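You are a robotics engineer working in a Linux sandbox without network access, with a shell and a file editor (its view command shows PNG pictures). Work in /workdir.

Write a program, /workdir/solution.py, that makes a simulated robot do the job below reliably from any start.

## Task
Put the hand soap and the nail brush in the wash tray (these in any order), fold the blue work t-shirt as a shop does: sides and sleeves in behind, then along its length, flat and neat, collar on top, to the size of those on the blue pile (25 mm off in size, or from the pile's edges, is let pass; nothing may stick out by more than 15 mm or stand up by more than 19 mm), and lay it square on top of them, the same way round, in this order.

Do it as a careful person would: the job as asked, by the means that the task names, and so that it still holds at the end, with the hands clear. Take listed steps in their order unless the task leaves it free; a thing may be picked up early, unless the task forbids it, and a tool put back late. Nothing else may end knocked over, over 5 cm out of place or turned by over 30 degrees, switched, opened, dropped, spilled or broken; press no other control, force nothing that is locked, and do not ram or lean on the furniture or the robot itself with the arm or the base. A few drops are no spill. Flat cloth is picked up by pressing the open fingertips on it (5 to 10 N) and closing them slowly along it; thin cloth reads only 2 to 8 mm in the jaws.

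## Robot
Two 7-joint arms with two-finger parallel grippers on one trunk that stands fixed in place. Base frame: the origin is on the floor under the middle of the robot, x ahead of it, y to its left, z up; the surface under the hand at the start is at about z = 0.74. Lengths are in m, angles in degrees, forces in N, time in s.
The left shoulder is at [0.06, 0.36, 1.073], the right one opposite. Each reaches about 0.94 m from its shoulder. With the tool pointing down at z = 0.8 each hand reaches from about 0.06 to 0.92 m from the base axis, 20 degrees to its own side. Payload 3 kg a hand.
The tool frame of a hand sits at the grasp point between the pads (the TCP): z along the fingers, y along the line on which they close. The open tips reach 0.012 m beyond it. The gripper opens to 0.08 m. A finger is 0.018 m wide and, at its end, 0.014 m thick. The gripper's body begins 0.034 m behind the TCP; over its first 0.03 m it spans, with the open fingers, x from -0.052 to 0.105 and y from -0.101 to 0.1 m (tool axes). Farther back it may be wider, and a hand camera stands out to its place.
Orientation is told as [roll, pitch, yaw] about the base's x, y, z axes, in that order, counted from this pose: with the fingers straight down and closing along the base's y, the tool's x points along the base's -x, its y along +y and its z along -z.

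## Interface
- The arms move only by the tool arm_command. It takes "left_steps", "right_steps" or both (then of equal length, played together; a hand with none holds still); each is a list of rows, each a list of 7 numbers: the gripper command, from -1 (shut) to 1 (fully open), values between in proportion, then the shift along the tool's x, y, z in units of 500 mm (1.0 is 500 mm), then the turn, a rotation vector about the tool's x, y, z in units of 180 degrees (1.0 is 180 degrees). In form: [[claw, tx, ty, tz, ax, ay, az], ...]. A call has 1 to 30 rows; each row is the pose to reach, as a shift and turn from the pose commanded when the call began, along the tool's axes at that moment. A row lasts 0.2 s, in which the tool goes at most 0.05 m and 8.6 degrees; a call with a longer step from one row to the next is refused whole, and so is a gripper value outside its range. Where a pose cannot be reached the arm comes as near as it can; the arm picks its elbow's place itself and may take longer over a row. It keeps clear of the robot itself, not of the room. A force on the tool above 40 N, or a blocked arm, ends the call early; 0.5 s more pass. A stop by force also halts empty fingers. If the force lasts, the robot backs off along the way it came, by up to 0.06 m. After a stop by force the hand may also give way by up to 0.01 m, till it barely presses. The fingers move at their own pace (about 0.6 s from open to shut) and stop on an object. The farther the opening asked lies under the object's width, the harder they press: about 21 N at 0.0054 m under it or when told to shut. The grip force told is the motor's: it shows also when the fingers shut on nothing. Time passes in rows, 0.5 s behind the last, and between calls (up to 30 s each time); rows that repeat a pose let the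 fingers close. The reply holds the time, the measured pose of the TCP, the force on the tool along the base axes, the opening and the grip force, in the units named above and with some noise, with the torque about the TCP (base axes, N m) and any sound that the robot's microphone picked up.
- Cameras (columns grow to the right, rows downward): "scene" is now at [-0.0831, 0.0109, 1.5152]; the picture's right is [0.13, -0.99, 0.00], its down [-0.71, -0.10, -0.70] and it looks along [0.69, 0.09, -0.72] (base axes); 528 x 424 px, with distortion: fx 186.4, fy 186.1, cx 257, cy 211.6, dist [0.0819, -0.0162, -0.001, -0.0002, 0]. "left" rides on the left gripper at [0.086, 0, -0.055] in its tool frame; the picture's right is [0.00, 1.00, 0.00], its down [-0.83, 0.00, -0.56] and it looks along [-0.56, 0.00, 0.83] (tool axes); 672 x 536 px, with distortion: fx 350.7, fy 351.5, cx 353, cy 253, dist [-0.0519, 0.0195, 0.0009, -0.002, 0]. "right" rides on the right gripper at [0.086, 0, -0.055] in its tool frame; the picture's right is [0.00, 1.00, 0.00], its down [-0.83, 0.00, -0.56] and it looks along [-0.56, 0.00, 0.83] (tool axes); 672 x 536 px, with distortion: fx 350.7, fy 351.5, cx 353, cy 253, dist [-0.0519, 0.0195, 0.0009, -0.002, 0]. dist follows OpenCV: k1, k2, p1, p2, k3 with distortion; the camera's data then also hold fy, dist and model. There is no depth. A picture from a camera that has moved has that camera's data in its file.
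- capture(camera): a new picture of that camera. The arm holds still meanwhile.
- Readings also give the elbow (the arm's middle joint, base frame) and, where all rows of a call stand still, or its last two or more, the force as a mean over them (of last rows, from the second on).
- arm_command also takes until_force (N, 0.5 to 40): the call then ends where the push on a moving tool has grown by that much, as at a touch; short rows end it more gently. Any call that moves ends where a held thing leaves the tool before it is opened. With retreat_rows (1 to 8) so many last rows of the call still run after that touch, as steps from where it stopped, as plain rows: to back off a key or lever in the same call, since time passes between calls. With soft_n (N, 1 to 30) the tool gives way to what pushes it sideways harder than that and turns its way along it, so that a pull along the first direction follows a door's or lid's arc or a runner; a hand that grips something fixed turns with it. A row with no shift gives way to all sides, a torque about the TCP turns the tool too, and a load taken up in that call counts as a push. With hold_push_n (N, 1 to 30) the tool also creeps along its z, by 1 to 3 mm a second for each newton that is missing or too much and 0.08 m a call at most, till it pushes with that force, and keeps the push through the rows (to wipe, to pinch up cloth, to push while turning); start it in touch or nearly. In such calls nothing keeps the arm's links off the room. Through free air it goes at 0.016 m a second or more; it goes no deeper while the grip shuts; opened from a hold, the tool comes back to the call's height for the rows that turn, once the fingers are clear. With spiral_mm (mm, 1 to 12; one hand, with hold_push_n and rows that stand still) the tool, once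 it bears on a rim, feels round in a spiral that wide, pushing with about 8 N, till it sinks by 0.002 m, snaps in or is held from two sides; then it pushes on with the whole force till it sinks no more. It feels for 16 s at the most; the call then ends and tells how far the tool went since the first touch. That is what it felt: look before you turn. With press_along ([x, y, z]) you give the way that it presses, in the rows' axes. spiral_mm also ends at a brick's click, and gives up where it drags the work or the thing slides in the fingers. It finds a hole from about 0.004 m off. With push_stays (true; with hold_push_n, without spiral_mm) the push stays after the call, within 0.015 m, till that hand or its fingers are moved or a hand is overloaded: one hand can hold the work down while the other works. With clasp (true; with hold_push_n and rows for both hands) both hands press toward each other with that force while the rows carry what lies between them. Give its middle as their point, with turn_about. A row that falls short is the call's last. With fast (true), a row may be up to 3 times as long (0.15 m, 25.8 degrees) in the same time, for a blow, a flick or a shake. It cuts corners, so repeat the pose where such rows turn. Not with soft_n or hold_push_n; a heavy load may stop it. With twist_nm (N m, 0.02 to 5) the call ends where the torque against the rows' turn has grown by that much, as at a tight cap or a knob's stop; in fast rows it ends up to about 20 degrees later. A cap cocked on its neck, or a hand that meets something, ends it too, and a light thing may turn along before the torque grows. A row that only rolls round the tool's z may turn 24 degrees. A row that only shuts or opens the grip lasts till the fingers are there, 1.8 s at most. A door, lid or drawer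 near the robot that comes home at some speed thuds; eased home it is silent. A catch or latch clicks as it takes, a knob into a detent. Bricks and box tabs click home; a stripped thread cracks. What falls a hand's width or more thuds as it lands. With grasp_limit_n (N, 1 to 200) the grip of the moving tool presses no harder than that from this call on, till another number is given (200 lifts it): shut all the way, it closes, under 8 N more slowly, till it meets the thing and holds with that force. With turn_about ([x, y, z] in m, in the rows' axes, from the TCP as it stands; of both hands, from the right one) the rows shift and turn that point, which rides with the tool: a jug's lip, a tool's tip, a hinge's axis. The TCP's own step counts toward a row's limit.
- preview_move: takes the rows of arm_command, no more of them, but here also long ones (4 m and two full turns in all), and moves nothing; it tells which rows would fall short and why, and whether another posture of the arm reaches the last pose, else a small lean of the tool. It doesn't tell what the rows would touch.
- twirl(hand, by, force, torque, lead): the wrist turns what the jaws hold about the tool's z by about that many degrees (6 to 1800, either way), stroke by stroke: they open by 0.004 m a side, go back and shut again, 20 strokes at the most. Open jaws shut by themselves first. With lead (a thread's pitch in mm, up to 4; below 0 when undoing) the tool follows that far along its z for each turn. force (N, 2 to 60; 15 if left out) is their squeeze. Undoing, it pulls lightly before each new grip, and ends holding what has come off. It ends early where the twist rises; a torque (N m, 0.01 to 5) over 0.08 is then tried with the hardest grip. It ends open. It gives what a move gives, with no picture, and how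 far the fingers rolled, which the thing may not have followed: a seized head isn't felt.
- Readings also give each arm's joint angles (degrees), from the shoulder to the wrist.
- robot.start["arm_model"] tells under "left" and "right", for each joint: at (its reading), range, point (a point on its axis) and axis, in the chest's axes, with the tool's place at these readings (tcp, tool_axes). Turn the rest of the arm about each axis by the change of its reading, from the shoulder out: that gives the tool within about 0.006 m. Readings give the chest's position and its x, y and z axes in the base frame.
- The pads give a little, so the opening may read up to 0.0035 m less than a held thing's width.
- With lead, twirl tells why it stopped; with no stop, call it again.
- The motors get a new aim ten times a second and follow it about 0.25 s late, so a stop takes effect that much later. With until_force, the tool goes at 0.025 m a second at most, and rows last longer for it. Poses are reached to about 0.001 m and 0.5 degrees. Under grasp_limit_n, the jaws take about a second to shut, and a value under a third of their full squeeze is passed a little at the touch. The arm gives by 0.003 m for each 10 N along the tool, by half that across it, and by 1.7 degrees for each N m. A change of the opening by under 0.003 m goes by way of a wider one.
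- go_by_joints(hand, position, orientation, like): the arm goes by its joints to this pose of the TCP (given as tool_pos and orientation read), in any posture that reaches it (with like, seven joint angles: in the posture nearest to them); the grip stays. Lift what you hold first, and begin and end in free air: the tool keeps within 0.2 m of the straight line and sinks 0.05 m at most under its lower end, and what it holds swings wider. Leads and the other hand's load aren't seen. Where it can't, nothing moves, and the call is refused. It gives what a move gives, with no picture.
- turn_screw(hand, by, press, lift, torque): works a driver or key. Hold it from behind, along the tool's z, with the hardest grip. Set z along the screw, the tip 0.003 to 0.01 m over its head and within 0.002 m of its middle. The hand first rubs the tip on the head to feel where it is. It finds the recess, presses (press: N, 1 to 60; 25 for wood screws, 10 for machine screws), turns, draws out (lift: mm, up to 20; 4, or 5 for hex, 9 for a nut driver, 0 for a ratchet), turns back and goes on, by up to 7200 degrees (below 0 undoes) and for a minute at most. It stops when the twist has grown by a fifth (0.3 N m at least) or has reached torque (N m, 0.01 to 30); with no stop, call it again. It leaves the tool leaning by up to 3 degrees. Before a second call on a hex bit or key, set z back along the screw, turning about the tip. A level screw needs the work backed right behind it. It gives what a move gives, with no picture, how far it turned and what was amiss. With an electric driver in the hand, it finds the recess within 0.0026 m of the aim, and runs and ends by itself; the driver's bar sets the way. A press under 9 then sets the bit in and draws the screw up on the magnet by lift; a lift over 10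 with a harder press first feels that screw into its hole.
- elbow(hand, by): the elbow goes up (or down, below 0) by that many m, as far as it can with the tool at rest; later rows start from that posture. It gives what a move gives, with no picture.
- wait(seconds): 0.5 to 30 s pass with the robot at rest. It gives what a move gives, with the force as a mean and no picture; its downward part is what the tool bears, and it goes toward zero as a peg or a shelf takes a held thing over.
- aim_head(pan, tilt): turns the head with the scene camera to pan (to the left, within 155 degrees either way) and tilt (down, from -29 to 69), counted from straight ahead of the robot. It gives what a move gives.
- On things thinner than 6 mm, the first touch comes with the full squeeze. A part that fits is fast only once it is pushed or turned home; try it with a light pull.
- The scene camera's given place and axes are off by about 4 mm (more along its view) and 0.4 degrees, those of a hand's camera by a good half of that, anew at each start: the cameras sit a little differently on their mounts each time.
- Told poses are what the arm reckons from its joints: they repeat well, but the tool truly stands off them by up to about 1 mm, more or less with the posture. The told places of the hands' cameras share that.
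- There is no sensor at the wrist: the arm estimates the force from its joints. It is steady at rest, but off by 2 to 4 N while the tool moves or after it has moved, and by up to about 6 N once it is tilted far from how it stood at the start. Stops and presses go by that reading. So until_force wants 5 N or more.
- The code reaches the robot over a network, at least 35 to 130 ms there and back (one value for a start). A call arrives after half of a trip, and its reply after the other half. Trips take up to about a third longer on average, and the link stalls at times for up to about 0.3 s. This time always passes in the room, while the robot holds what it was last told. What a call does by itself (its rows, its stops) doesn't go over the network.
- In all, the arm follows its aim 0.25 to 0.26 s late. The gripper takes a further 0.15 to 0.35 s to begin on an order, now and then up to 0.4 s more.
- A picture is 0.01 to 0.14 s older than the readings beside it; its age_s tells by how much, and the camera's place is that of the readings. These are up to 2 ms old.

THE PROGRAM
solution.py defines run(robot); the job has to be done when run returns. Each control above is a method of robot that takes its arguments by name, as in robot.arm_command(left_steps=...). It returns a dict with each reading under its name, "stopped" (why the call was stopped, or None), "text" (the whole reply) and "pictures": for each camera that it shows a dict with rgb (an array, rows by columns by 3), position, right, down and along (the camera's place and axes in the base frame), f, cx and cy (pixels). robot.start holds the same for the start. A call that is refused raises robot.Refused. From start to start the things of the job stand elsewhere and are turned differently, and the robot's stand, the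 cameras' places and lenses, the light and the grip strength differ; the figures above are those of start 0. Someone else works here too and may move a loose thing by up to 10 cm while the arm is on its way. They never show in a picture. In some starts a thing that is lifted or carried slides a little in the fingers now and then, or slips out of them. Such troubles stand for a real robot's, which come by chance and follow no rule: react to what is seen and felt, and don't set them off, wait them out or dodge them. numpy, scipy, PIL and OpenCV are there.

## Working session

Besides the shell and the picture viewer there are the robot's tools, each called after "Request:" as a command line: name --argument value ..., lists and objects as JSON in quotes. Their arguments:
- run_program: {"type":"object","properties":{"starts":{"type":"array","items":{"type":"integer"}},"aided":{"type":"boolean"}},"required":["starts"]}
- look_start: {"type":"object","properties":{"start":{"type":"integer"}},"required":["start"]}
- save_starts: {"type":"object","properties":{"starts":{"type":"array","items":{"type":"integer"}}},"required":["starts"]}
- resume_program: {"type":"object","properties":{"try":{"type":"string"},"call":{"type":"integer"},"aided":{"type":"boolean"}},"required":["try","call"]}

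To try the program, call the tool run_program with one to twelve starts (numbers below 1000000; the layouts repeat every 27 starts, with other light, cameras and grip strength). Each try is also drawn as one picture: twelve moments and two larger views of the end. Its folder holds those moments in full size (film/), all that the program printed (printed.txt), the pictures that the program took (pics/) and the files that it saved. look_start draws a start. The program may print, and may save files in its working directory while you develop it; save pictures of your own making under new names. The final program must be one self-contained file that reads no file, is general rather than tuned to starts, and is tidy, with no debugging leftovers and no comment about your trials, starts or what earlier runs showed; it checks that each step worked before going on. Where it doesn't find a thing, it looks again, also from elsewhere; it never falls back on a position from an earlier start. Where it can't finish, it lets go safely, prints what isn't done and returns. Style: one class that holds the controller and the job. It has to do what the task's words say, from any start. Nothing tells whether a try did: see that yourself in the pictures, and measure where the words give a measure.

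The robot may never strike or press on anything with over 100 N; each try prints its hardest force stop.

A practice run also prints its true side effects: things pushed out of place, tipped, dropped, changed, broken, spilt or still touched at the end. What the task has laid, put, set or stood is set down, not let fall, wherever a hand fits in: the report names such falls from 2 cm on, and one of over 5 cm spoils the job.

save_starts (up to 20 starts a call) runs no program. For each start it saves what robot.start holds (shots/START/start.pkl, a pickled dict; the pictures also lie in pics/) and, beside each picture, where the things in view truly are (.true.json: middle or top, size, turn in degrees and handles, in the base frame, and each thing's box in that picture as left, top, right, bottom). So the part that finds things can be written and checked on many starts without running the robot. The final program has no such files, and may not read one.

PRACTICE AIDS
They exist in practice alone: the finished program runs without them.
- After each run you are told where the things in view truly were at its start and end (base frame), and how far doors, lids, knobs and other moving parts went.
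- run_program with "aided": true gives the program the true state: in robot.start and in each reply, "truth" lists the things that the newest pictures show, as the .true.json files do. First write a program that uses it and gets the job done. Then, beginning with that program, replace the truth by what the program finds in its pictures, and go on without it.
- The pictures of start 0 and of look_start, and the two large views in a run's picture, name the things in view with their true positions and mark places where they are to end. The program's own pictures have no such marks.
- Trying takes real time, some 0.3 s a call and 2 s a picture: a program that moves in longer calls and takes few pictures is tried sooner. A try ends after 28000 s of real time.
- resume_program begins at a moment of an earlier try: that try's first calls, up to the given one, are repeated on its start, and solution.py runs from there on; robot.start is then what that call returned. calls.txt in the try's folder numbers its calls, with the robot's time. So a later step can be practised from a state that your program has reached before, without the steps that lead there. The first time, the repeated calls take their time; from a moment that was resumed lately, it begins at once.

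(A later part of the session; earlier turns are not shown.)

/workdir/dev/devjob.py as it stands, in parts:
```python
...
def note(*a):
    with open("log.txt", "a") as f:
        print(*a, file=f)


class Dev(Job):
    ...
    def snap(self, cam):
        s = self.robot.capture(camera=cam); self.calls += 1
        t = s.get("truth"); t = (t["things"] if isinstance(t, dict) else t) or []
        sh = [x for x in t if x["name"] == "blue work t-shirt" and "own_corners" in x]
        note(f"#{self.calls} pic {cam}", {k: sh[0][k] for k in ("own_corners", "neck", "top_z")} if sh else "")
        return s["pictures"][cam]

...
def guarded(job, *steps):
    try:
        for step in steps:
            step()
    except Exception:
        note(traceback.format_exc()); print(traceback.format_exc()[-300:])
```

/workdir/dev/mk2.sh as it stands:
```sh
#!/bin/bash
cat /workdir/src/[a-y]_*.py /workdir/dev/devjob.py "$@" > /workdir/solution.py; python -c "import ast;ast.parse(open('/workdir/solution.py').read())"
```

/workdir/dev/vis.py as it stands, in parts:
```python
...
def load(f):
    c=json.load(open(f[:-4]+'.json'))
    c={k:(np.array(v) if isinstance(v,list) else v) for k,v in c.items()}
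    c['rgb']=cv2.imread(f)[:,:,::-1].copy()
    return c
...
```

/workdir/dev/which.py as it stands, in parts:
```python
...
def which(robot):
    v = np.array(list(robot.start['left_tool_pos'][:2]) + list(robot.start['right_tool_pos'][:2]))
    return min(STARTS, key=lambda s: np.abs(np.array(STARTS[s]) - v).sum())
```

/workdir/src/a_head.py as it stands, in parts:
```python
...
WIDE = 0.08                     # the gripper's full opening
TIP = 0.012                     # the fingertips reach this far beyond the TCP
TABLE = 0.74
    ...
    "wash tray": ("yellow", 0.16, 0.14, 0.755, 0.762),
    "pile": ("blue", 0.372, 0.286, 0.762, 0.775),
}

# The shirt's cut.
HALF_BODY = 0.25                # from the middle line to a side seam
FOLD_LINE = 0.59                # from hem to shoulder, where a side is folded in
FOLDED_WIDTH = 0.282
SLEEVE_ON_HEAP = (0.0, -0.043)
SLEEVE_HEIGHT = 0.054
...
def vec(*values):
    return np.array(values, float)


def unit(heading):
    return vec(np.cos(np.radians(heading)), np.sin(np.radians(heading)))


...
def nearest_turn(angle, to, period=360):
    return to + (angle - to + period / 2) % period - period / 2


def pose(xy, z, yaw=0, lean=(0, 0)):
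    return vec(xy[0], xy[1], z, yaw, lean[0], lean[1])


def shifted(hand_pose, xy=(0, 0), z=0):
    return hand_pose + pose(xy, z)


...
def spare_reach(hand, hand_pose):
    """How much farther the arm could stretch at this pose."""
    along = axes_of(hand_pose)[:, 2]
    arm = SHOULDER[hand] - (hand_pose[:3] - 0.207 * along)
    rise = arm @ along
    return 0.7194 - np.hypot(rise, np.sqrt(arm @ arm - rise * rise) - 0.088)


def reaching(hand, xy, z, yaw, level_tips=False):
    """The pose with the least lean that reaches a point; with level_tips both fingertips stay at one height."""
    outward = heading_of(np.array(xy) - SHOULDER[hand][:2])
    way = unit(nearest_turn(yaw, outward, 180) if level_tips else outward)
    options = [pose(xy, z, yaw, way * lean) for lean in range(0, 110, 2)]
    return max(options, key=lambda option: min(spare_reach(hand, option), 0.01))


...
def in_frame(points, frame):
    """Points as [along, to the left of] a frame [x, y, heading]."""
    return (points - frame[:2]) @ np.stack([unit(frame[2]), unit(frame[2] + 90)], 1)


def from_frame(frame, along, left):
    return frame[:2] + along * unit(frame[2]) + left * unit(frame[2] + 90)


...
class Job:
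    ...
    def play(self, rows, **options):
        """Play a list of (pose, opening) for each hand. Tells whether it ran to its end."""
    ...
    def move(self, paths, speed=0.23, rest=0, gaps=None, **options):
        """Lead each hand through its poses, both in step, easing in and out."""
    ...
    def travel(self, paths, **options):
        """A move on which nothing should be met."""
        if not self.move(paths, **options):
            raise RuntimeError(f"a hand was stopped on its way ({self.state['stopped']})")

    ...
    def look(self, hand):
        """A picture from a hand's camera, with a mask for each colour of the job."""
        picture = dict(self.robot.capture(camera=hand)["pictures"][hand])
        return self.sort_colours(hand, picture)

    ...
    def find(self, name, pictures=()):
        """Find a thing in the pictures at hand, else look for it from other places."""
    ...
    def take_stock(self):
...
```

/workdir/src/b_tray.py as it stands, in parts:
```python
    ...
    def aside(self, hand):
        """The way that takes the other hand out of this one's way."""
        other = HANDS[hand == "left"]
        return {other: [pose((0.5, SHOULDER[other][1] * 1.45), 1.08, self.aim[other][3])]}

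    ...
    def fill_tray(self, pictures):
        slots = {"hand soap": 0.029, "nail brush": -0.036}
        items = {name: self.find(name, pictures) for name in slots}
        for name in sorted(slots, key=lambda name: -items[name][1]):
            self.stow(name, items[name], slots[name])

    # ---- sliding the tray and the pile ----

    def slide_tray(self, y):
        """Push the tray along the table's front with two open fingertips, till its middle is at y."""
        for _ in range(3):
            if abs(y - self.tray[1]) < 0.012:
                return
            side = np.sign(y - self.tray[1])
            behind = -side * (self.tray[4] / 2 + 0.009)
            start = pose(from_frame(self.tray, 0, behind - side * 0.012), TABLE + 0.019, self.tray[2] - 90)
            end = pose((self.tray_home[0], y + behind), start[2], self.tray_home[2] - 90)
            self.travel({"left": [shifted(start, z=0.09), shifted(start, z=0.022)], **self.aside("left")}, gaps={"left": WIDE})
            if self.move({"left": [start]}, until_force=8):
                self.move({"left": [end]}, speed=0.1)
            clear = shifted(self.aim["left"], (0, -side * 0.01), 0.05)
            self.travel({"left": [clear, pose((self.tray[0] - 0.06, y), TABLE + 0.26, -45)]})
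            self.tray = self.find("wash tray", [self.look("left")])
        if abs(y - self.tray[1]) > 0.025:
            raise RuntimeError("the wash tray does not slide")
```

View /workdir/tmp/a.png

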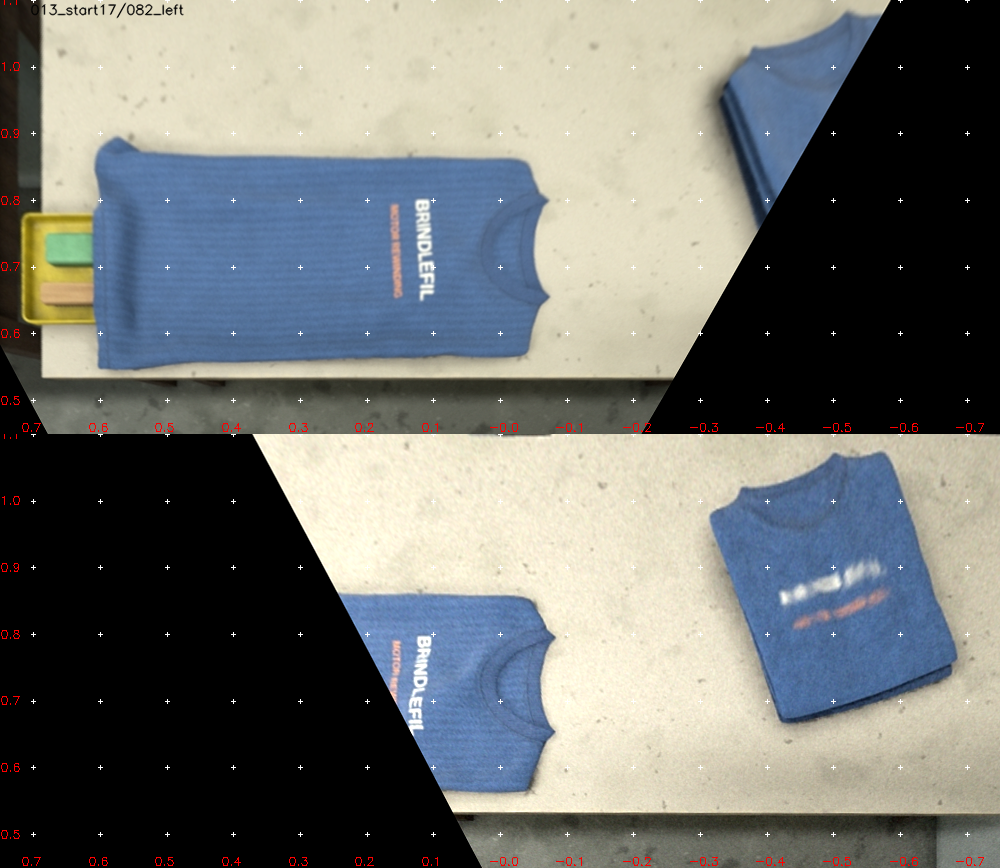

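View /workdir/runs/013_start17/film.png

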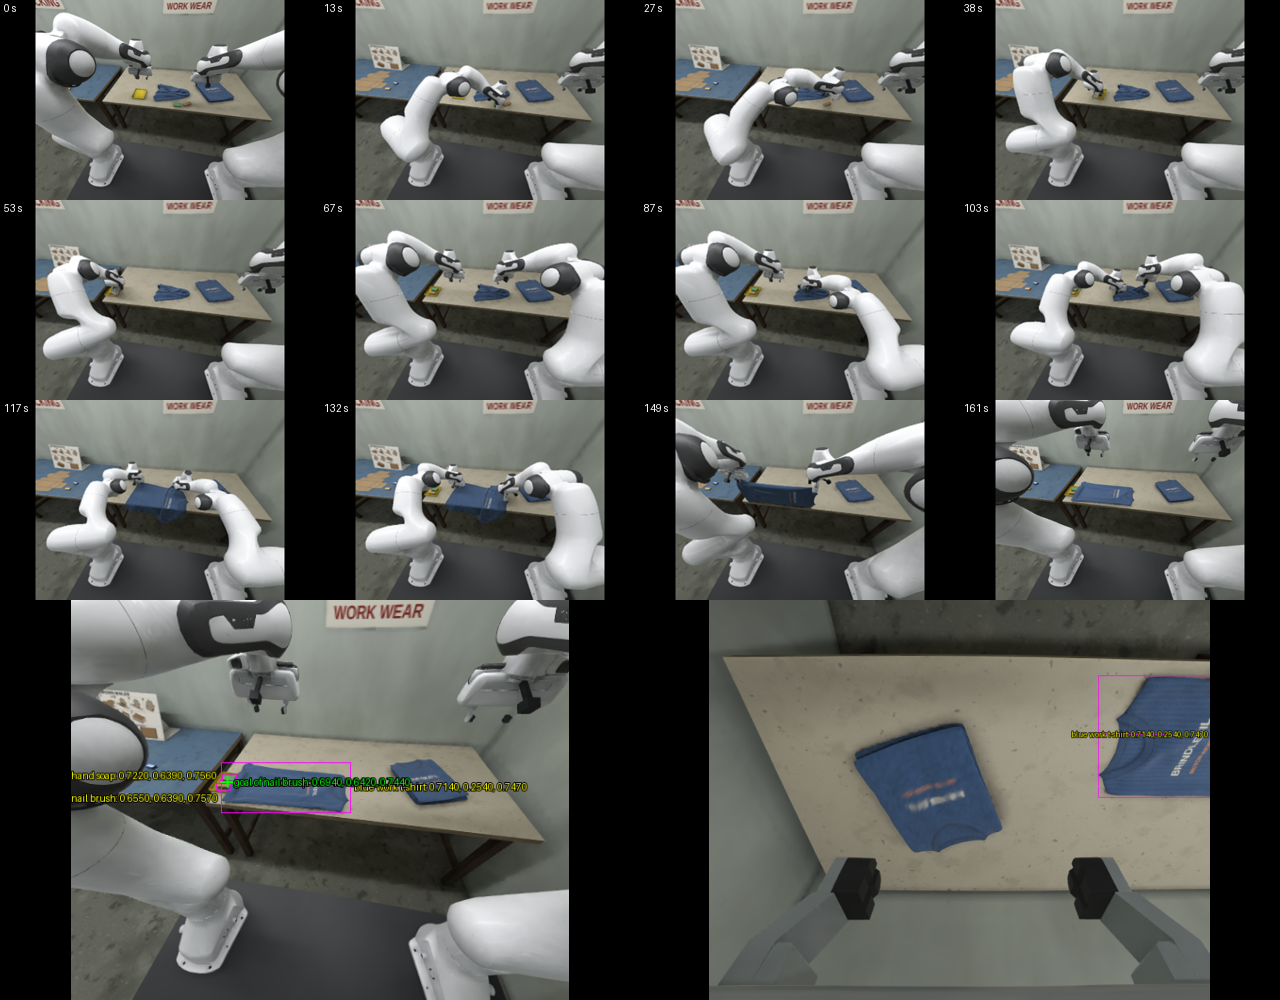

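```bash
cd /workdir
python - <<'E'
import re
s=open('src/a_head.py').read()
s=s.replace('''def reaching(hand, xy, z, yaw, level_tips=False):
    """The pose with the least lean that reaches a point; with level_tips both fingertips stay at one height."""''','''def reaching(hand, xy, z, yaw, level_tips=False, lean=(0, 0)):
    """The pose with the least added lean that reaches a point; with level_tips both fingertips stay at one height."""''')
s=s.replace("options = [pose(xy, z, yaw, way * lean) for lean in range(0, 110, 2)]","options = [pose(xy, z, yaw, lean + way * more) for more in range(0, 110, 2)]")
open('src/a_head.py','w').write(s)
E
cat > dev/r5.py <<'E'

def run(robot):
    n = which(robot)
    j = Dev(robot)
    yf, rl = [(0.20, 30), (0.20, 45), (0.29, 45), (0.29, 30), (0.20, 15), (0.29, 60)][n]
    half = 0.135
    def at(c, z, th, ll, lr):
        d = unit(th + 90); c = np.array(c)
        return reaching("left", c + half * d, z, th - 90, lean=-ll * d), reaching("right", c - half * d, z, th + 90, lean=lr * d)
    def lead(*P, **k):
        for p in P: note("   key", p[0], round(spare_reach("left", p[0]), 3), p[1], round(spare_reach("right", p[1]), 3))
        ok = j.move({"left": [p[0] for p in P], "right": [p[1] for p in P]}, **k)
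        note("   elbows", j.state["left_elbow"], j.state["right_elbow"], j.state["left_joint angles"], j.state["right_joint angles"])
        if not ok: raise RuntimeError(j.state["stopped"])
    def go():
        p = at((0.705, yf), 0.85, -90, 0, rl)
        j.travel({"left": [pose((0.72, 0.42), 1.05, -90), shifted(p[0], (0, 0.05), 0.08)], "right": [pose((0.55, -0.25), 1.0), shifted(p[1], (0, -0.25), 0.02)]})
        lead(p)
        lead(at((0.705, yf), 0.79, -90, 0, rl))
        lead(at((0.69, yf - 0.04), 0.87, -85, 0, rl), at((0.68, yf - 0.17), 1.03, -70, 0, rl))
        lead(at((0.68, -0.08), 1.15, -45, 10, 35), at((0.75, -0.17), 1.19, -5, 20, 20), at((0.87, -0.275), 1.19, 30, 30, 10))
        lead(at((0.70, -0.37), 1.0, 30, 30, 20), at((0.539, -0.463), 0.82, 30, 30, 30))
        j.snap("scene")
    guarded(j, go)
E
dev/mk2.sh dev/which.py dev/r5.py
```

```text
(no output)
```

Request:
run_program --starts '[0,1,2,3,4,5]' --aided true

```text
start 0: the program ran to its end; ended at 22 s after 7 calls; force stops 0; side effects: none; picture: runs/016_start0/film.png
truly, at the start (base frame, m): hand soap middle [0.604, -0.107, 0.752], turned -89.0 degrees; wash tray top [0.695, 0.33, 0.744], turned -90.0 degrees; nail brush middle [0.621, -0.206, 0.753], turned -115.0 degrees; blue work t-shirt middle [0.768, -0.025, 0.764], its own corners (two of the hem, then the upper outer ends) [[0.737, 0.151, 0.75], [0.764, 0.064, 0.741], [0.823, 0.102, 0.741], [0.798, 0.022, 0.784]], the middle of its top edge [0.762, 0.011, 0.776], 22% lying open; wash tray middle [0.695, 0.33, 0.751], turned -90.0 degrees; folded blue t-shirt middle [0.803, -0.542, 0.769], turned -97.0 degrees; folded blue t-shirt middle [0.807, -0.555, 0.749], turned -99.0 degrees
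truly, at the end (base frame, m): hand soap middle [0.604, -0.107, 0.752], turned -89.0 degrees; wash tray top [0.695, 0.33, 0.744], turned -90.0 degrees; nail brush middle [0.621, -0.206, 0.753], turned -115.0 degrees; blue work t-shirt middle [0.768, -0.025, 0.764], its own corners (two of the hem, then the upper outer ends) [[0.737, 0.151, 0.75], [0.764, 0.064, 0.741], [0.823, 0.102, 0.741], [0.798, 0.022, 0.784]], the middle of its top edge [0.762, 0.011, 0.776], 22% lying open; folded blue t-shirt middle [0.807, -0.555, 0.749], turned -99.0 degrees; folded blue t-shirt middle [0.803, -0.542, 0.769], turned -97.0 degrees

start 1: the program ran to its end; ended at 24 s after 7 calls; force stops 0; side effects: none; picture: runs/016_start1/film.png
truly, at the start (base frame, m): hand soap middle [0.606, -0.103, 0.752], turned -61.0 degrees; wash tray top [0.695, 0.33, 0.744], turned -90.0 degrees; nail brush middle [0.589, -0.272, 0.753], turned -77.0 degrees; blue work t-shirt middle [0.768, -0.025, 0.764], its own corners (two of the hem, then the upper outer ends) [[0.737, 0.151, 0.75], [0.764, 0.064, 0.741], [0.823, 0.102, 0.741], [0.798, 0.022, 0.784]], the middle of its top edge [0.762, 0.011, 0.776], 22% lying open; wash tray middle [0.695, 0.33, 0.751], turned -90.0 degrees; folded blue t-shirt middle [0.821, -0.409, 0.769], turned -90.0 degrees; folded blue t-shirt middle [0.827, -0.418, 0.749], turned -93.0 degrees
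truly, at the end (base frame, m): hand soap middle [0.606, -0.103, 0.752], turned -61.0 degrees; wash tray top [0.695, 0.33, 0.744], turned -90.0 degrees; nail brush middle [0.589, -0.272, 0.753], turned -77.0 degrees; blue work t-shirt middle [0.768, -0.025, 0.764], its own corners (two of the hem, then the upper outer ends) [[0.737, 0.151, 0.75], [0.764, 0.064, 0.741], [0.823, 0.102, 0.741], [0.798, 0.022, 0.784]], the middle of its top edge [0.762, 0.011, 0.776], 22% lying open; folded blue t-shirt middle [0.827, -0.418, 0.749], turned -93.0 degrees; folded blue t-shirt middle [0.821, -0.409, 0.769], turned -90.0 degrees

start 2: the program ran to its end; ended at 22 s after 7 calls; force stops 0; side effects: none; picture: runs/016_start2/film.png
truly, at the start (base frame, m): hand soap middle [0.591, -0.099, 0.752], turned -73.0 degrees; wash tray top [0.695, 0.33, 0.744], turned -90.0 degrees; nail brush middle [0.585, -0.294, 0.753], turned -99.0 degrees; blue work t-shirt middle [0.768, -0.025, 0.764], its own corners (two of the hem, then the upper outer ends) [[0.737, 0.15, 0.75], [0.764, 0.064, 0.741], [0.823, 0.102, 0.741], [0.798, 0.021, 0.784]], the middle of its top edge [0.762, 0.011, 0.776], 22% lying open; wash tray middle [0.695, 0.33, 0.751], turned -90.0 degrees
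truly, at the end (base frame, m): hand soap middle [0.591, -0.099, 0.752], turned -73.0 degrees; wash tray top [0.695, 0.33, 0.744], turned -90.0 degrees; nail brush middle [0.585, -0.294, 0.753], turned -99.0 degrees; blue work t-shirt middle [0.768, -0.025, 0.764], its own corners (two of the hem, then the upper outer ends) [[0.737, 0.15, 0.75], [0.764, 0.064, 0.741], [0.823, 0.102, 0.741], [0.798, 0.021, 0.784]], the middle of its top edge [0.762, 0.011, 0.776], 22% lying open; folded blue t-shirt middle [0.837, -0.478, 0.749], turned -99.0 degrees; folded blue t-shirt middle [0.833, -0.465, 0.769], turned -97.0 degrees

start 3: the program ran to its end; ended at 23 s after 7 calls; force stops 0; side effects: none; picture: runs/016_start3/film.png
truly, at the start (base frame, m): hand soap middle [0.617, -0.145, 0.752], turned -98.0 degrees; wash tray top [0.695, 0.33, 0.744], turned -90.0 degrees; nail brush middle [0.69, -0.271, 0.753], turned -102.0 degrees; blue work t-shirt middle [0.768, -0.025, 0.764], its own corners (two of the hem, then the upper outer ends) [[0.737, 0.15, 0.75], [0.764, 0.064, 0.741], [0.823, 0.102, 0.741], [0.798, 0.021, 0.784]], the middle of its top edge [0.762, 0.011, 0.776], 22% lying open; wash tray middle [0.695, 0.33, 0.751], turned -90.0 degrees
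truly, at the end (base frame, m): hand soap middle [0.617, -0.145, 0.752], turned -98.0 degrees; wash tray top [0.695, 0.33, 0.744], turned -90.0 degrees; nail brush middle [0.69, -0.271, 0.753], turned -102.0 degrees; blue work t-shirt middle [0.768, -0.025, 0.764], its own corners (two of the hem, then the upper outer ends) [[0.737, 0.15, 0.75], [0.764, 0.064, 0.741], [0.823, 0.102, 0.741], [0.798, 0.021, 0.784]], the middle of its top edge [0.762, 0.011, 0.776], 22% lying open; folded blue t-shirt middle [0.824, -0.545, 0.749], turned -104.0 degrees; folded blue t-shirt middle [0.822, -0.539, 0.769], turned -102.0 degrees

start 4: the program ran to its end; ended at 23 s after 7 calls; force stops 0; side effects: none; picture: runs/016_start4/film.png
truly, at the start (base frame, m): hand soap middle [0.667, -0.247, 0.752], turned -103.0 degrees; wash tray top [0.695, 0.33, 0.744], turned -90.0 degrees; nail brush middle [0.585, -0.322, 0.753], turned -85.0 degrees; blue work t-shirt middle [0.768, -0.025, 0.764], its own corners (two of the hem, then the upper outer ends) [[0.737, 0.15, 0.75], [0.764, 0.064, 0.741], [0.823, 0.102, 0.741], [0.798, 0.021, 0.784]], the middle of its top edge [0.762, 0.011, 0.776], 22% lying open; wash tray middle [0.695, 0.33, 0.751], turned -90.0 degrees
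truly, at the end (base frame, m): hand soap middle [0.667, -0.247, 0.752], turned -103.0 degrees; wash tray top [0.695, 0.33, 0.744], turned -90.0 degrees; nail brush middle [0.585, -0.322, 0.753], turned -85.0 degrees; blue work t-shirt middle [0.768, -0.025, 0.764], its own corners (two of the hem, then the upper outer ends) [[0.737, 0.15, 0.75], [0.764, 0.064, 0.741], [0.823, 0.102, 0.741], [0.798, 0.021, 0.784]], the middle of its top edge [0.762, 0.011, 0.776], 22% lying open; folded blue t-shirt middle [0.804, -0.554, 0.749], turned -97.0 degrees; folded blue t-shirt middle [0.8, -0.54, 0.769], turned -94.0 degrees

start 5: the program ran to its end; ended at 25 s after 7 calls; force stops 0; side effects: none; picture: runs/016_start5/film.png
truly, at the start (base frame, m): hand soap middle [0.675, -0.236, 0.752], turned -81.0 degrees; wash tray top [0.695, 0.33, 0.744], turned -90.0 degrees; nail brush middle [0.591, -0.269, 0.753], turned -115.0 degrees; blue work t-shirt middle [0.768, -0.025, 0.764], its own corners (two of the hem, then the upper outer ends) [[0.737, 0.15, 0.75], [0.764, 0.064, 0.741], [0.823, 0.102, 0.741], [0.798, 0.021, 0.784]], the middle of its top edge [0.762, 0.011, 0.776], 22% lying open; wash tray middle [0.695, 0.33, 0.751], turned -90.0 degrees
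truly, at the end (base frame, m): hand soap middle [0.675, -0.236, 0.752], turned -81.0 degrees; wash tray top [0.695, 0.33, 0.744], turned -90.0 degrees; nail brush middle [0.591, -0.269, 0.753], turned -115.0 degrees; blue work t-shirt middle [0.768, -0.025, 0.764], its own corners (two of the hem, then the upper outer ends) [[0.737, 0.15, 0.75], [0.764, 0.064, 0.741], [0.823, 0.102, 0.741], [0.798, 0.021, 0.784]], the middle of its top edge [0.762, 0.011, 0.776], 22% lying open; folded blue t-shirt middle [0.811, -0.528, 0.749], turned -103.0 degrees; folded blue t-shirt middle [0.809, -0.52, 0.769], turned -101.0 degrees
```

```bash
cd /workdir; grep -c STOP runs/016_start*/log.txt; grep -H OFF runs/016_start*/log.txt; cat runs/016_start2/log.txt
```

```text
runs/016_start0/log.txt:0
runs/016_start1/log.txt:0
runs/016_start2/log.txt:0
runs/016_start3/log.txt:0
runs/016_start4/log.txt:0
runs/016_start5/log.txt:0
#1 t=6.2 r=6 guarded>go  
      l [0.84 0.34 0.93] [-180.   -0.   -0.] op 0.0799 F [1.5, 0.4, -0.2] 
      r [0.57 0.04 0.87] [ 0. 45.  0.] op 0.0799 F [-1.1, -4.5, -1.0] 
   key [   0.84    0.29    0.85 -180.      0.      0.  ] 0.024 [ 0.57  0.29  0.85  0.   45.    0.  ] 0.05
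#2 t=8.6 r=9 go>lead  
      l [0.84 0.29 0.85] [-180.   -0.   -0.] op 0.0799 F [0.8, 0.0, 0.8] 
      r [0.57  0.289 0.85 ] [ 0. 45. -0.] op 0.0799 F [-3.5, -4.8, 1.1] 
   elbows [0.3772, 0.3609, 1.153] [0.203, -0.0791, 1.1581] [-4.7, 61.8, 17.7, 56.2, -17.3, 64.3, -168.5] [67.7, 60.9, -18.0, 67.5, -40.6, 36.7, 91.6]
   key [   0.84    0.29    0.79 -180.      0.      0.  ] 0.02 [ 0.57  0.29  0.79  0.   45.    0.  ] 0.039
#3 t=9.7 r=10 go>lead  
      l [0.839 0.29  0.789] [-180.   -0.   -0.] op 0.0799 F [0.9, -0.4, 0.9] 
      r [0.57  0.29  0.791] [ 0. 45. -0.] op 0.0799 F [-0.5, -2.2, 0.7] 
   elbows [0.3829, 0.3581, 1.1179] [0.209, -0.072, 1.1172] [-4.0, 68.0, 16.9, 53.7, -18.0, 60.5, -168.5] [67.4, 68.4, -18.8, 62.6, -40.7, 34.9, 94.5]
   key [   0.824    0.262    0.87  -175.       0.       0.   ] 0.037 [ 0.556  0.238  0.87   5.    44.829  3.922] 0.111
   key [   0.807    0.166    1.03  -160.       0.       0.   ] 0.016 [ 0.553  0.074  1.03  20.    42.286 15.391] 0.261
#4 t=12.6 r=13 go>lead  
      l [0.807 0.167 1.03 ] [-160.    0.    0.] op 0.0799 F [0.8, 0.4, 0.1] 
      r [0.554 0.074 1.03 ] [20. 42. 16.] op 0.0799 F [-2.7, -1.7, 0.3] 
   elbows [0.347, 0.307, 1.219] [0.153, -0.2481, 1.365] [5.4, 49.4, 17.9, 51.4, -13.9, 80.8, -140.2] [66.9, 12.8, -30.2, 122.1, -61.8, 8.3, 78.3]
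   key [   0.775    0.015    1.15  -135.       9.146  -14.881] 0.015 [ 0.585 -0.175  1.15  45.    24.749 24.749] 0.293
   key [  0.762  -0.036   1.19  -95.      8.711 -25.816] 0.01 [ 0.738 -0.304  1.19  85.     1.743 19.924] 0.059
   key [  0.802  -0.158   1.19  -60.     36.322 -40.859] 0.011 [  0.938  -0.392   1.19  120.     42.968   6.916] 0.014
#5 t=18.4 r=21 go>lead  
      l [ 0.802 -0.158  1.191] [-60.  36. -41.] op 0.0799 F [0.6, -0.6, 3.2] 
      r [ 0.938 -0.392  1.19 ] [120.  43.   7.] op 0.0799 F [-2.9, -2.9, -0.6] 
   elbows [0.3139, 0.206, 1.209] [0.3511, -0.3341, 1.2181] [27.3, 51.2, 13.8, 46.5, 6.6, 30.6, -33.1] [16.1, 52.4, -43.0, 46.5, 52.7, 50.6, -140.6]
   key [  0.632  -0.253   1.    -60.     15.    -25.981] 0.055 [  0.767  -0.487   1.    120.    -10.     17.321] 0.024
   key [  0.472  -0.346   0.82  -60.     15.    -25.981] 0.071 [  0.607  -0.58    0.82  120.    -15.     25.981] 0.124
#6 t=22.2 r=26 go>lead  
      l [ 0.471 -0.345  0.82 ] [-60.  15. -26.] op 0.0799 F [0.9, -0.1, 1.7] 
      r [ 0.607 -0.58   0.82 ] [120. -15.  26.] op 0.0799 F [-0.9, 0.5, 2.0] 
   elbows [0.216, 0.091, 1.1742] [0.3502, -0.3791, 1.2231] [59.8, 57.4, -0.1, 78.5, -0.2, 14.1, 0.0] [7.4, 51.4, -42.8, 92.2, 46.4, 83.2, -172.3]
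#7 pic scene {'own_corners': [[0.737, 0.15, 0.75], [0.764, 0.064, 0.741], [0.823, 0.102, 0.741], [0.798, 0.021, 0.784]], 'neck': [0.762, 0.011, 0.776], 'top_z': 0.812}
```

View /workdir/runs/016_start4/film.png

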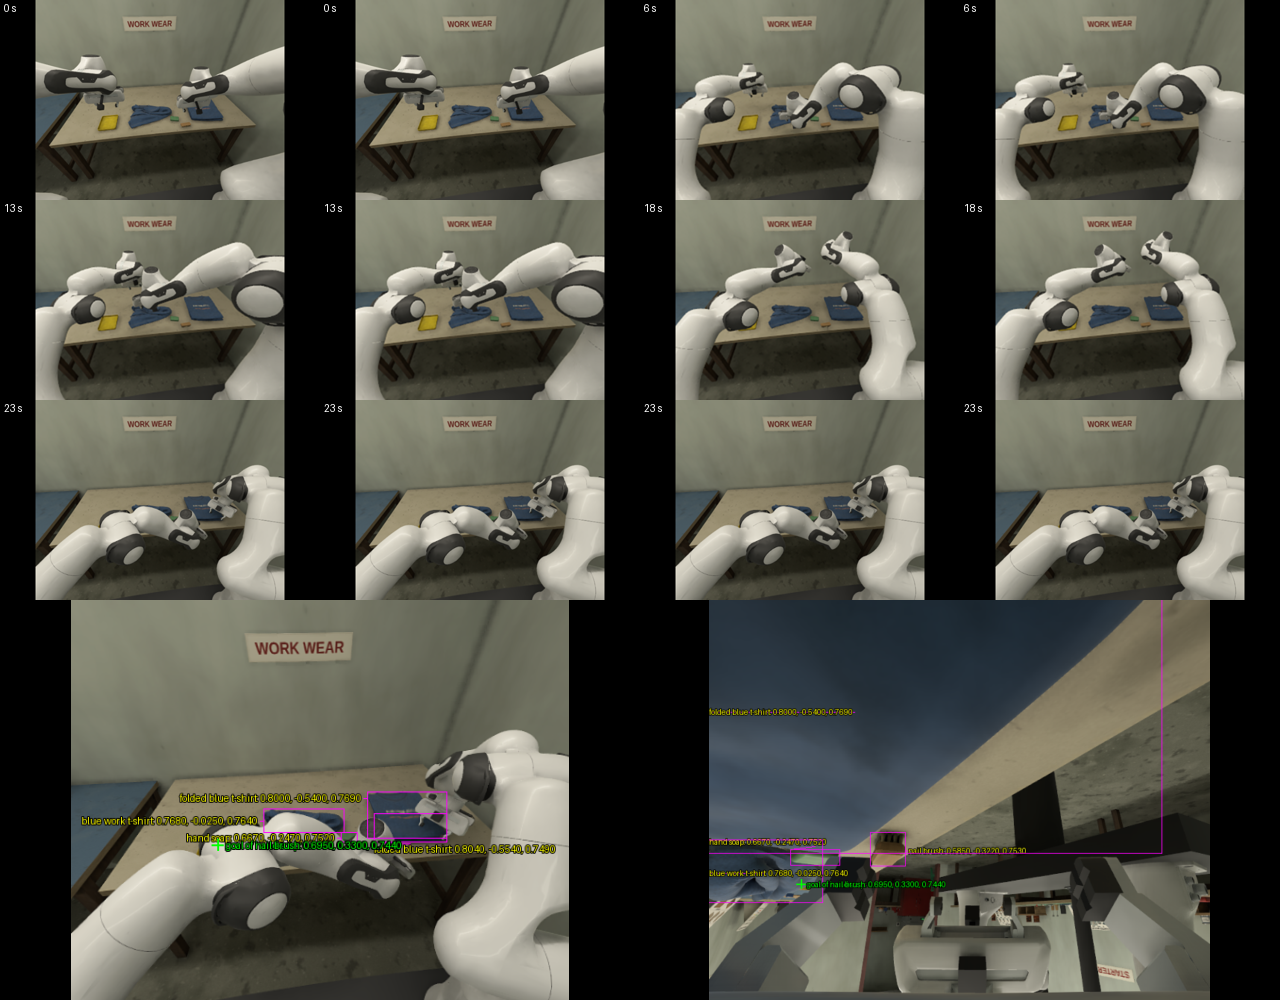

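```bash
cd /workdir; cat dev/e6.py; for s in 0 1 2 3 4; do echo == $s; cat runs/011_start$s/log.txt | cut -c1-200 | tail -22; done; python - <<'E'
import pickle
s=pickle.load(open('/workdir/shots/17/start.pkl','rb'))
for h in ('left','right'):
    print([j['range'] for j in s['arm_model'][h]['joints']] if 'joints' in s['arm_model'][h] else s['arm_model'][h])
E
```

```text
def piles(s):
    t = s["truth"]; t = t["things"] if isinstance(t, dict) else t
    return sorted([x for x in t if x["name"] == "folded blue t-shirt"], key=lambda x: -x["centre"][2])

def tell(b, tag):
    s = b.r.capture(camera="scene")
    print(tag, [(p["centre"], p["yaw"], p["tilt"]) for p in piles(s)], b.s["right_tool_pos"], b.s["right_force"], b.s["stopped"])

def run(robot):
    b = Bot(robot); n = which(robot)
    P = piles(robot.start)[0]; c = V(*P["centre"]); a = P["yaw"] + 90
    u = V(np.cos(np.radians(a)), np.sin(np.radians(a)), 0); v = V(-u[1], u[0], 0)
    tell(b, "start %d" % n)
    if n in (0, 1):
        p = V(c[0], c[1], 0.795); R = down(a)
        b.go("right", (p + V(0, 0, 0.06), R, 1), (p, R), step=0.05)
        f = 5 if n == 0 else 20
        b.play({"right": [(p, R, 1)] * 5}, hold_push_n=f); tell(b, "pressed")
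        for k in range(2):
            p = b.cmd["right"][0]
            b.play({"right": [(p - u * 0.01 * (i + 1), R, 1) for i in range(5)]}, hold_push_n=f); tell(b, "dragged")
    else:
        if n == 2:
            p = c - v * 0.18; d = v; yaw = a + 90
        elif n == 3:
            p = c - v * 0.18 + u * 0.03; d = v - 0.4 * u; yaw = a + 90
        else:
            p = c - u * 0.23; d = u; yaw = a
        p[2] = 0.76
        R = fit("right", p, yaw)
        print(to_rpy(R))
        b.go("right", (p + V(0, 0, 0.08), R, 1), (p, R), step=0.04); tell(b, "beside")
        for k in range(3):
            b.go("right", (b.cmd["right"][0] + d * 0.035, R), step=0.01, until_force=25); tell(b, "pushed")
    b.snap("right")
    b.go("right", (b.cmd["right"][0] + V(0, 0, 0.1), None), (V(0.55, -0.45, 1.2), down(0)), step=0.05)
    b.snap("right")
== 0
== 1
   !! short right [ 0.001  0.001 -0.009] 1.0 
== 2
== 3
== 4
{'at': [6.51, 4.04, 5.09, 119.0, -0.42, 57.01, 11.73], 'range': [[-164.0, 164.0], [-99.0, 99.0], [-164.0, 164.0], [6.0, 174.0], [-164.0, 164.0], [-33.0, 179.0], [-209.0, 119.0]], 'point': [[0.06, 0.36, 0.0], [0.06, 0.36, 0.0], [0.0821, 0.3575, 0.3152], [0.1627, 0.3409, 0.3094], [0.522, 0.2663, 0.1693], [0.522, 0.2663, 0.1693], [0.608, 0.2483, 0.0622]], 'axis': [[0.0, 0.0, -1.0], [0.1134, 0.9936, 0.0], [-0.07, 0.008, -0.9975], [0.2009, 0.9796, -0.0063], [-0.8206, 0.1718, 0.5451], [0.2049, 0.9788, -0.0001], [0.0007, -0.0001, 1.0]], 'slides': [False, False, False, False, False, False, False], 'tcp': [0.608, 0.2483, -0.0378], 'tool_axes': [[-1.0, 0.0017, 0.0007], [0.0017, 1.0, 0.0001], [-0.0007, 0.0001, -1.0]]}
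{'at': [6.43, 1.14, 4.62, 124.43, 0.01, 54.45, 11.21], 'range': [[-164.0, 164.0], [-99.0, 99.0], [-164.0, 164.0], [6.0, 174.0], [-164.0, 164.0], [-33.0, 179.0], [-209.0, 119.0]], 'point': [[0.06, -0.36, 0.0], [0.06, -0.36, 0.0], [0.0662, -0.3593, 0.3159], [0.1472, -0.3435, 0.3143], [0.5008, -0.2742, 0.1581], [0.5008, -0.2742, 0.1581], [0.5871, -0.2572, 0.0511]], 'axis': [[0.0, 0.0, 1.0], [-0.1119, 0.9937, 0.0], [0.0197, 0.0022, 0.9998], [-0.1915, 0.9815, 0.0016], [0.7983, 0.1567, -0.5816], [-0.1914, 0.9815, 0.0018], [-0.0006, 0.0017, -1.0]], 'slides': [False, False, False, False, False, False, False], 'tcp': [0.5871, -0.257, -0.0489], 'tool_axes': [[-1.0, 0.003, 0.0006], [0.003, 1.0, 0.0017], [-0.0006, 0.0017, -1.0]]}cat: runs/011_start0/log.txt: No such file or directory
cat: runs/011_start2/log.txt: No such file or directory
cat: runs/011_start3/log.txt: No such file or directory
cat: runs/011_start4/log.txt: No such file or directory
```

```bash
cd /workdir; for s in 0 1 2 3 4; do echo == $s; cat runs/011_start$s/printed.txt | cut -c1-250; done
```

```text
== 0
start 0 [([0.803, -0.542, 0.769], -97.0, 0), ([0.807, -0.555, 0.749], -99.0, 0)] [0.623, -0.3059, 1.0661] [0.0, 0.0, 0.0] None
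pressed [([0.803, -0.542, 0.768], -97.0, 0), ([0.807, -0.555, 0.749], -99.0, 0)] [0.8028, -0.5414, 0.7899] [-1.0, -0.4, 2.4] None
dragged [([0.8, -0.542, 0.768], -97.0, 0), ([0.804, -0.555, 0.749], -99.0, 0)] [0.7531, -0.5359, 0.7896] [0.9, 0.1, 5.5] None
dragged [([0.798, -0.542, 0.768], -97.0, 0), ([0.802, -0.554, 0.749], -99.0, 0)] [0.7033, -0.5297, 0.7892] [1.2, 0.6, 1.2] None
== 1
start 1 [([0.821, -0.409, 0.769], -90.0, 0), ([0.827, -0.418, 0.749], -93.0, 0)] [0.5258, -0.3027, 1.0311] [0.0, 0.0, 0.0] None
pressed [([0.821, -0.409, 0.767], -90.0, 0), ([0.827, -0.418, 0.749], -93.0, 0)] [0.8221, -0.4085, 0.7871] [-7.4, 0.0, 19.9] None
dragged [([0.798, -0.409, 0.767], -90.0, 0), ([0.805, -0.419, 0.749], -93.0, 0)] [0.7778, -0.4086, 0.7875] [10.7, -0.5, 17.0] None
dragged [([0.758, -0.41, 0.767], -90.0, 0), ([0.765, -0.419, 0.749], -93.0, 0)] [0.7277, -0.4088, 0.7873] [10.0, 0.1, 17.9] None
== 2
Traceback (most recent call last):
  File "solution.py", line 217, in run
    P = piles(robot.start)[0]; c = V(*P["centre"]); a = P["yaw"] + 90
        ~~~~~~~~~~~~~~~~~~^^^
IndexError: list index out of range
== 3
Traceback (most recent call last):
  File "solution.py", line 217, in run
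    P = piles(robot.start)[0]; c = V(*P["centre"]); a = P["yaw"] + 90
        ~~~~~~~~~~~~~~~~~~^^^
IndexError: list index out of range
== 4
Traceback (most recent call last):
  File "solution.py", line 217, in run
    P = piles(robot.start)[0]; c = V(*P["centre"]); a = P["yaw"] + 90
        ~~~~~~~~~~~~~~~~~~^^^
IndexError: list index out of range
```

```bash
cd /workdir; python - <<'E'
s=open('src/b_tray.py').read()
i=s.index("    # ---- sliding the tray and the pile ----")
s=s[:i]+'''    # ---- sliding the tray and the pile ----

    def shove(self, hand, box, goal, side, z, lean=0):
        """Push a box toward its goal with two open fingertips, at side degrees from its heading; off centre, so that it turns too."""
        frame = vec(*box[:2], box[2] + side)
        depth, width = box[3:5] if side == 0 else box[4:2:-1]
        length = (goal[:2] - box[:2]) @ unit(goal[2] + side)
        most = np.degrees(length * max(width / 2 - 0.055, 0) / TURN_RADIUS ** 2)
        turn = np.clip(goal[2] - box[2], -most, most)
        off_centre = -np.radians(turn) / length * TURN_RADIUS ** 2
        length /= np.cos(np.radians(goal[2] - box[2] - turn / 2))
        yaw = nearest_turn(frame[2], 45 if hand == "right" else -45, 180)
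        path = []
        for part in np.linspace(0, 1, 4):
            now = vec(*frame[:2] + part * length * unit(frame[2] + part * turn / 2), frame[2] + part * turn)
            path.append(pose(from_frame(now, -depth / 2 - 0.009, off_centre), z, yaw + part * turn, lean * unit(now[2])))
        start = shifted(path[0], -0.02 * unit(frame[2]))
        self.travel({hand: [shifted(start, z=0.12), shifted(start, z=0.03)], **self.aside(hand)}, gaps={hand: WIDE})
        if self.move({hand: [start]}, until_force=8):
            self.move({hand: path}, speed=0.1)
        clear = shifted(self.aim[hand], -0.015 * unit(frame[2] + turn))
        self.travel({hand: [clear, shifted(clear, z=0.08)]})

    def slide_tray(self, y):
        """Push the tray along the table's front, till its middle is at y."""
        goal = vec(self.tray_home[0], y, self.tray_home[2])
        for _ in range(3):
            if abs(y - self.tray[1]) < 0.012:
                return
            self.shove("left", self.tray, goal, 90 * np.sign(y - self.tray[1]), TABLE + 0.019)
            self.travel({"left": [pose((self.tray[0] - 0.06, y), TABLE + 0.26, -45)]})
            self.tray = self.find("wash tray", [self.look("left")])
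        if abs(y - self.tray[1]) > 0.025:
            raise RuntimeError("the wash tray does not slide")

    def view_pile(self, near, name="pile"):
        self.travel({"right": [pose((min(near[0] - 0.22, 0.56), near[1]), 1.25)]}, gaps={"right": WIDE})
        self.pile = self.find(name, [self.look("right")])

    def drag_pile(self, xy):
        """Draw the pile to xy by pressing on its top."""
        way = xy - self.pile[:2]
        start = reaching("right", self.pile[:2] - 0.1 * way, PILE_TOP + TIP - 0.002, self.pile[2], level_tips=True)
        self.travel({"right": [shifted(start, z=0.08), shifted(start, z=0.012)], **self.aside("right")}, gaps={"right": WIDE})
        self.move({"right": [start]}, speed=0.05)
        self.play({"right": [(start, WIDE)] * 4}, hold_push_n=DRAG_PUSH)
        self.move({"right": [shifted(self.aim["right"], 1.1 * way)]}, speed=0.08, hold_push_n=DRAG_PUSH)
        self.travel({"right": [shifted(self.aim["right"], z=0.06)]})

    def fetch_pile(self):
        """Bring the pile to where both hands reach over it."""
        self.view_pile(self.pile)
        self.pile_home = self.pile
        for _ in range(7):
            turn = max(PILE_AT_HAND[2] - self.pile[2], 0)
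            goal = vec(*PILE_AT_HAND[:2], self.pile[2] + turn)
            run_up = np.radians(turn) * TURN_RADIUS ** 2 / 0.12 if turn > 5 else 0
            ahead, left = in_frame(goal[:2] - run_up * unit(goal[2] + 90 - turn / 2), self.pile)
            if np.hypot(ahead, left) > (0.035 if run_up else 0.012):
                self.drag_pile(from_frame(self.pile, ahead, left))
                self.view_pile(from_frame(self.pile, ahead, left))
            elif run_up:
                self.shove("right", self.pile, goal, 90, TABLE + 0.028)
                self.view_pile(goal)
            else:
                return
        raise RuntimeError("the pile does not slide")

    def return_pile(self, name):
        """Push the pile back to its place, with the fingers leaning clear of the shirt on it."""
        home = self.pile_home
        for _ in range(6):
            ahead, left = -in_frame(self.pile[:2], home)
            if abs(left) < 0.015 and ahead < 0.015:
                return
            side = 90 * np.sign(left) if abs(left) > max(0.015, ahead / 4) else 0
            self.shove("right", self.pile, home, side, TABLE + 0.036, lean=30 if side <= 0 else 15)
            self.view_pile(from_frame(home, -ahead * (side != 0), 0), name)
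        if np.linalg.norm(self.pile[:2] - home[:2]) > 0.035:
            raise RuntimeError("the pile does not slide back")
'''
open('src/b_tray.py','w').write(s)
s=open('src/a_head.py').read()
s=s.replace('''    "pile": ("blue", 0.372, 0.286, 0.762, 0.775),
}
''','''    "pile": ("blue", 0.372, 0.286, 0.762, 0.775),
    "finished pile": ("blue", 0.372, 0.286, 0.762, 0.797),
}
PILE_TOP = 0.779
PILE_AT_HAND = np.array([0.645, -0.35, 16])
DRAG_PUSH = 25
TURN_RADIUS = 0.17              # of the pile's friction on the table
''')
open('src/a_head.py','w').write(s)
s=open('dev/devjob.py').read()
s=s.replace('''        return s["pictures"][cam]''','''        for x in t:
            if x["name"] == "folded blue t-shirt" and x["centre"][2] > 0.76: note("      true pile", x["centre"], x["yaw"] + 90)
        return s["pictures"][cam]''')
open('dev/devjob.py','w').write(s)
E
cat > dev/r6.py <<'E'

def run(robot):
    PILE_AT_HAND[1] -= 0.09
    j = Dev(robot)
    guarded(j, lambda: j.fill_tray(j.take_stock()), lambda: j.slide_tray(j.table_end - 0.055), j.fetch_pile, lambda: j.return_pile("pile"), lambda: j.slide_tray(j.tray_home[1]))
E
dev/mk2.sh dev/r6.py; python - <<'E'
import json,glob
for n in range(27):
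    for f in glob.glob(f'/workdir/shots/{n}/pics/*.true.json'):
        d=json.load(open(f)); d=d['things'] if isinstance(d,dict) else d
        p=[x for x in d if x['name']=='folded blue t-shirt' and x['centre'][2]>0.76]
        if p: print(n,p[0]['centre'][:2],p[0]['yaw']+90,end=' | '); break
E
```

```text
0 [0.803, -0.542] -7.0 | 1 [0.821, -0.409] 0.0 | 6 [0.85, -0.462] -4.0 | 7 [0.831, -0.421] -6.0 | 8 [0.776, -0.525] 12.0 | 9 [0.835, -0.532] 8.0 | 10 [0.8, -0.516] 6.0 | 12 [0.853, -0.525] -14.0 | 19 [0.792, -0.533] -3.0 | 21 [0.828, -0.5] -5.0 | 22 [0.835, -0.419] 5.0 | 
```

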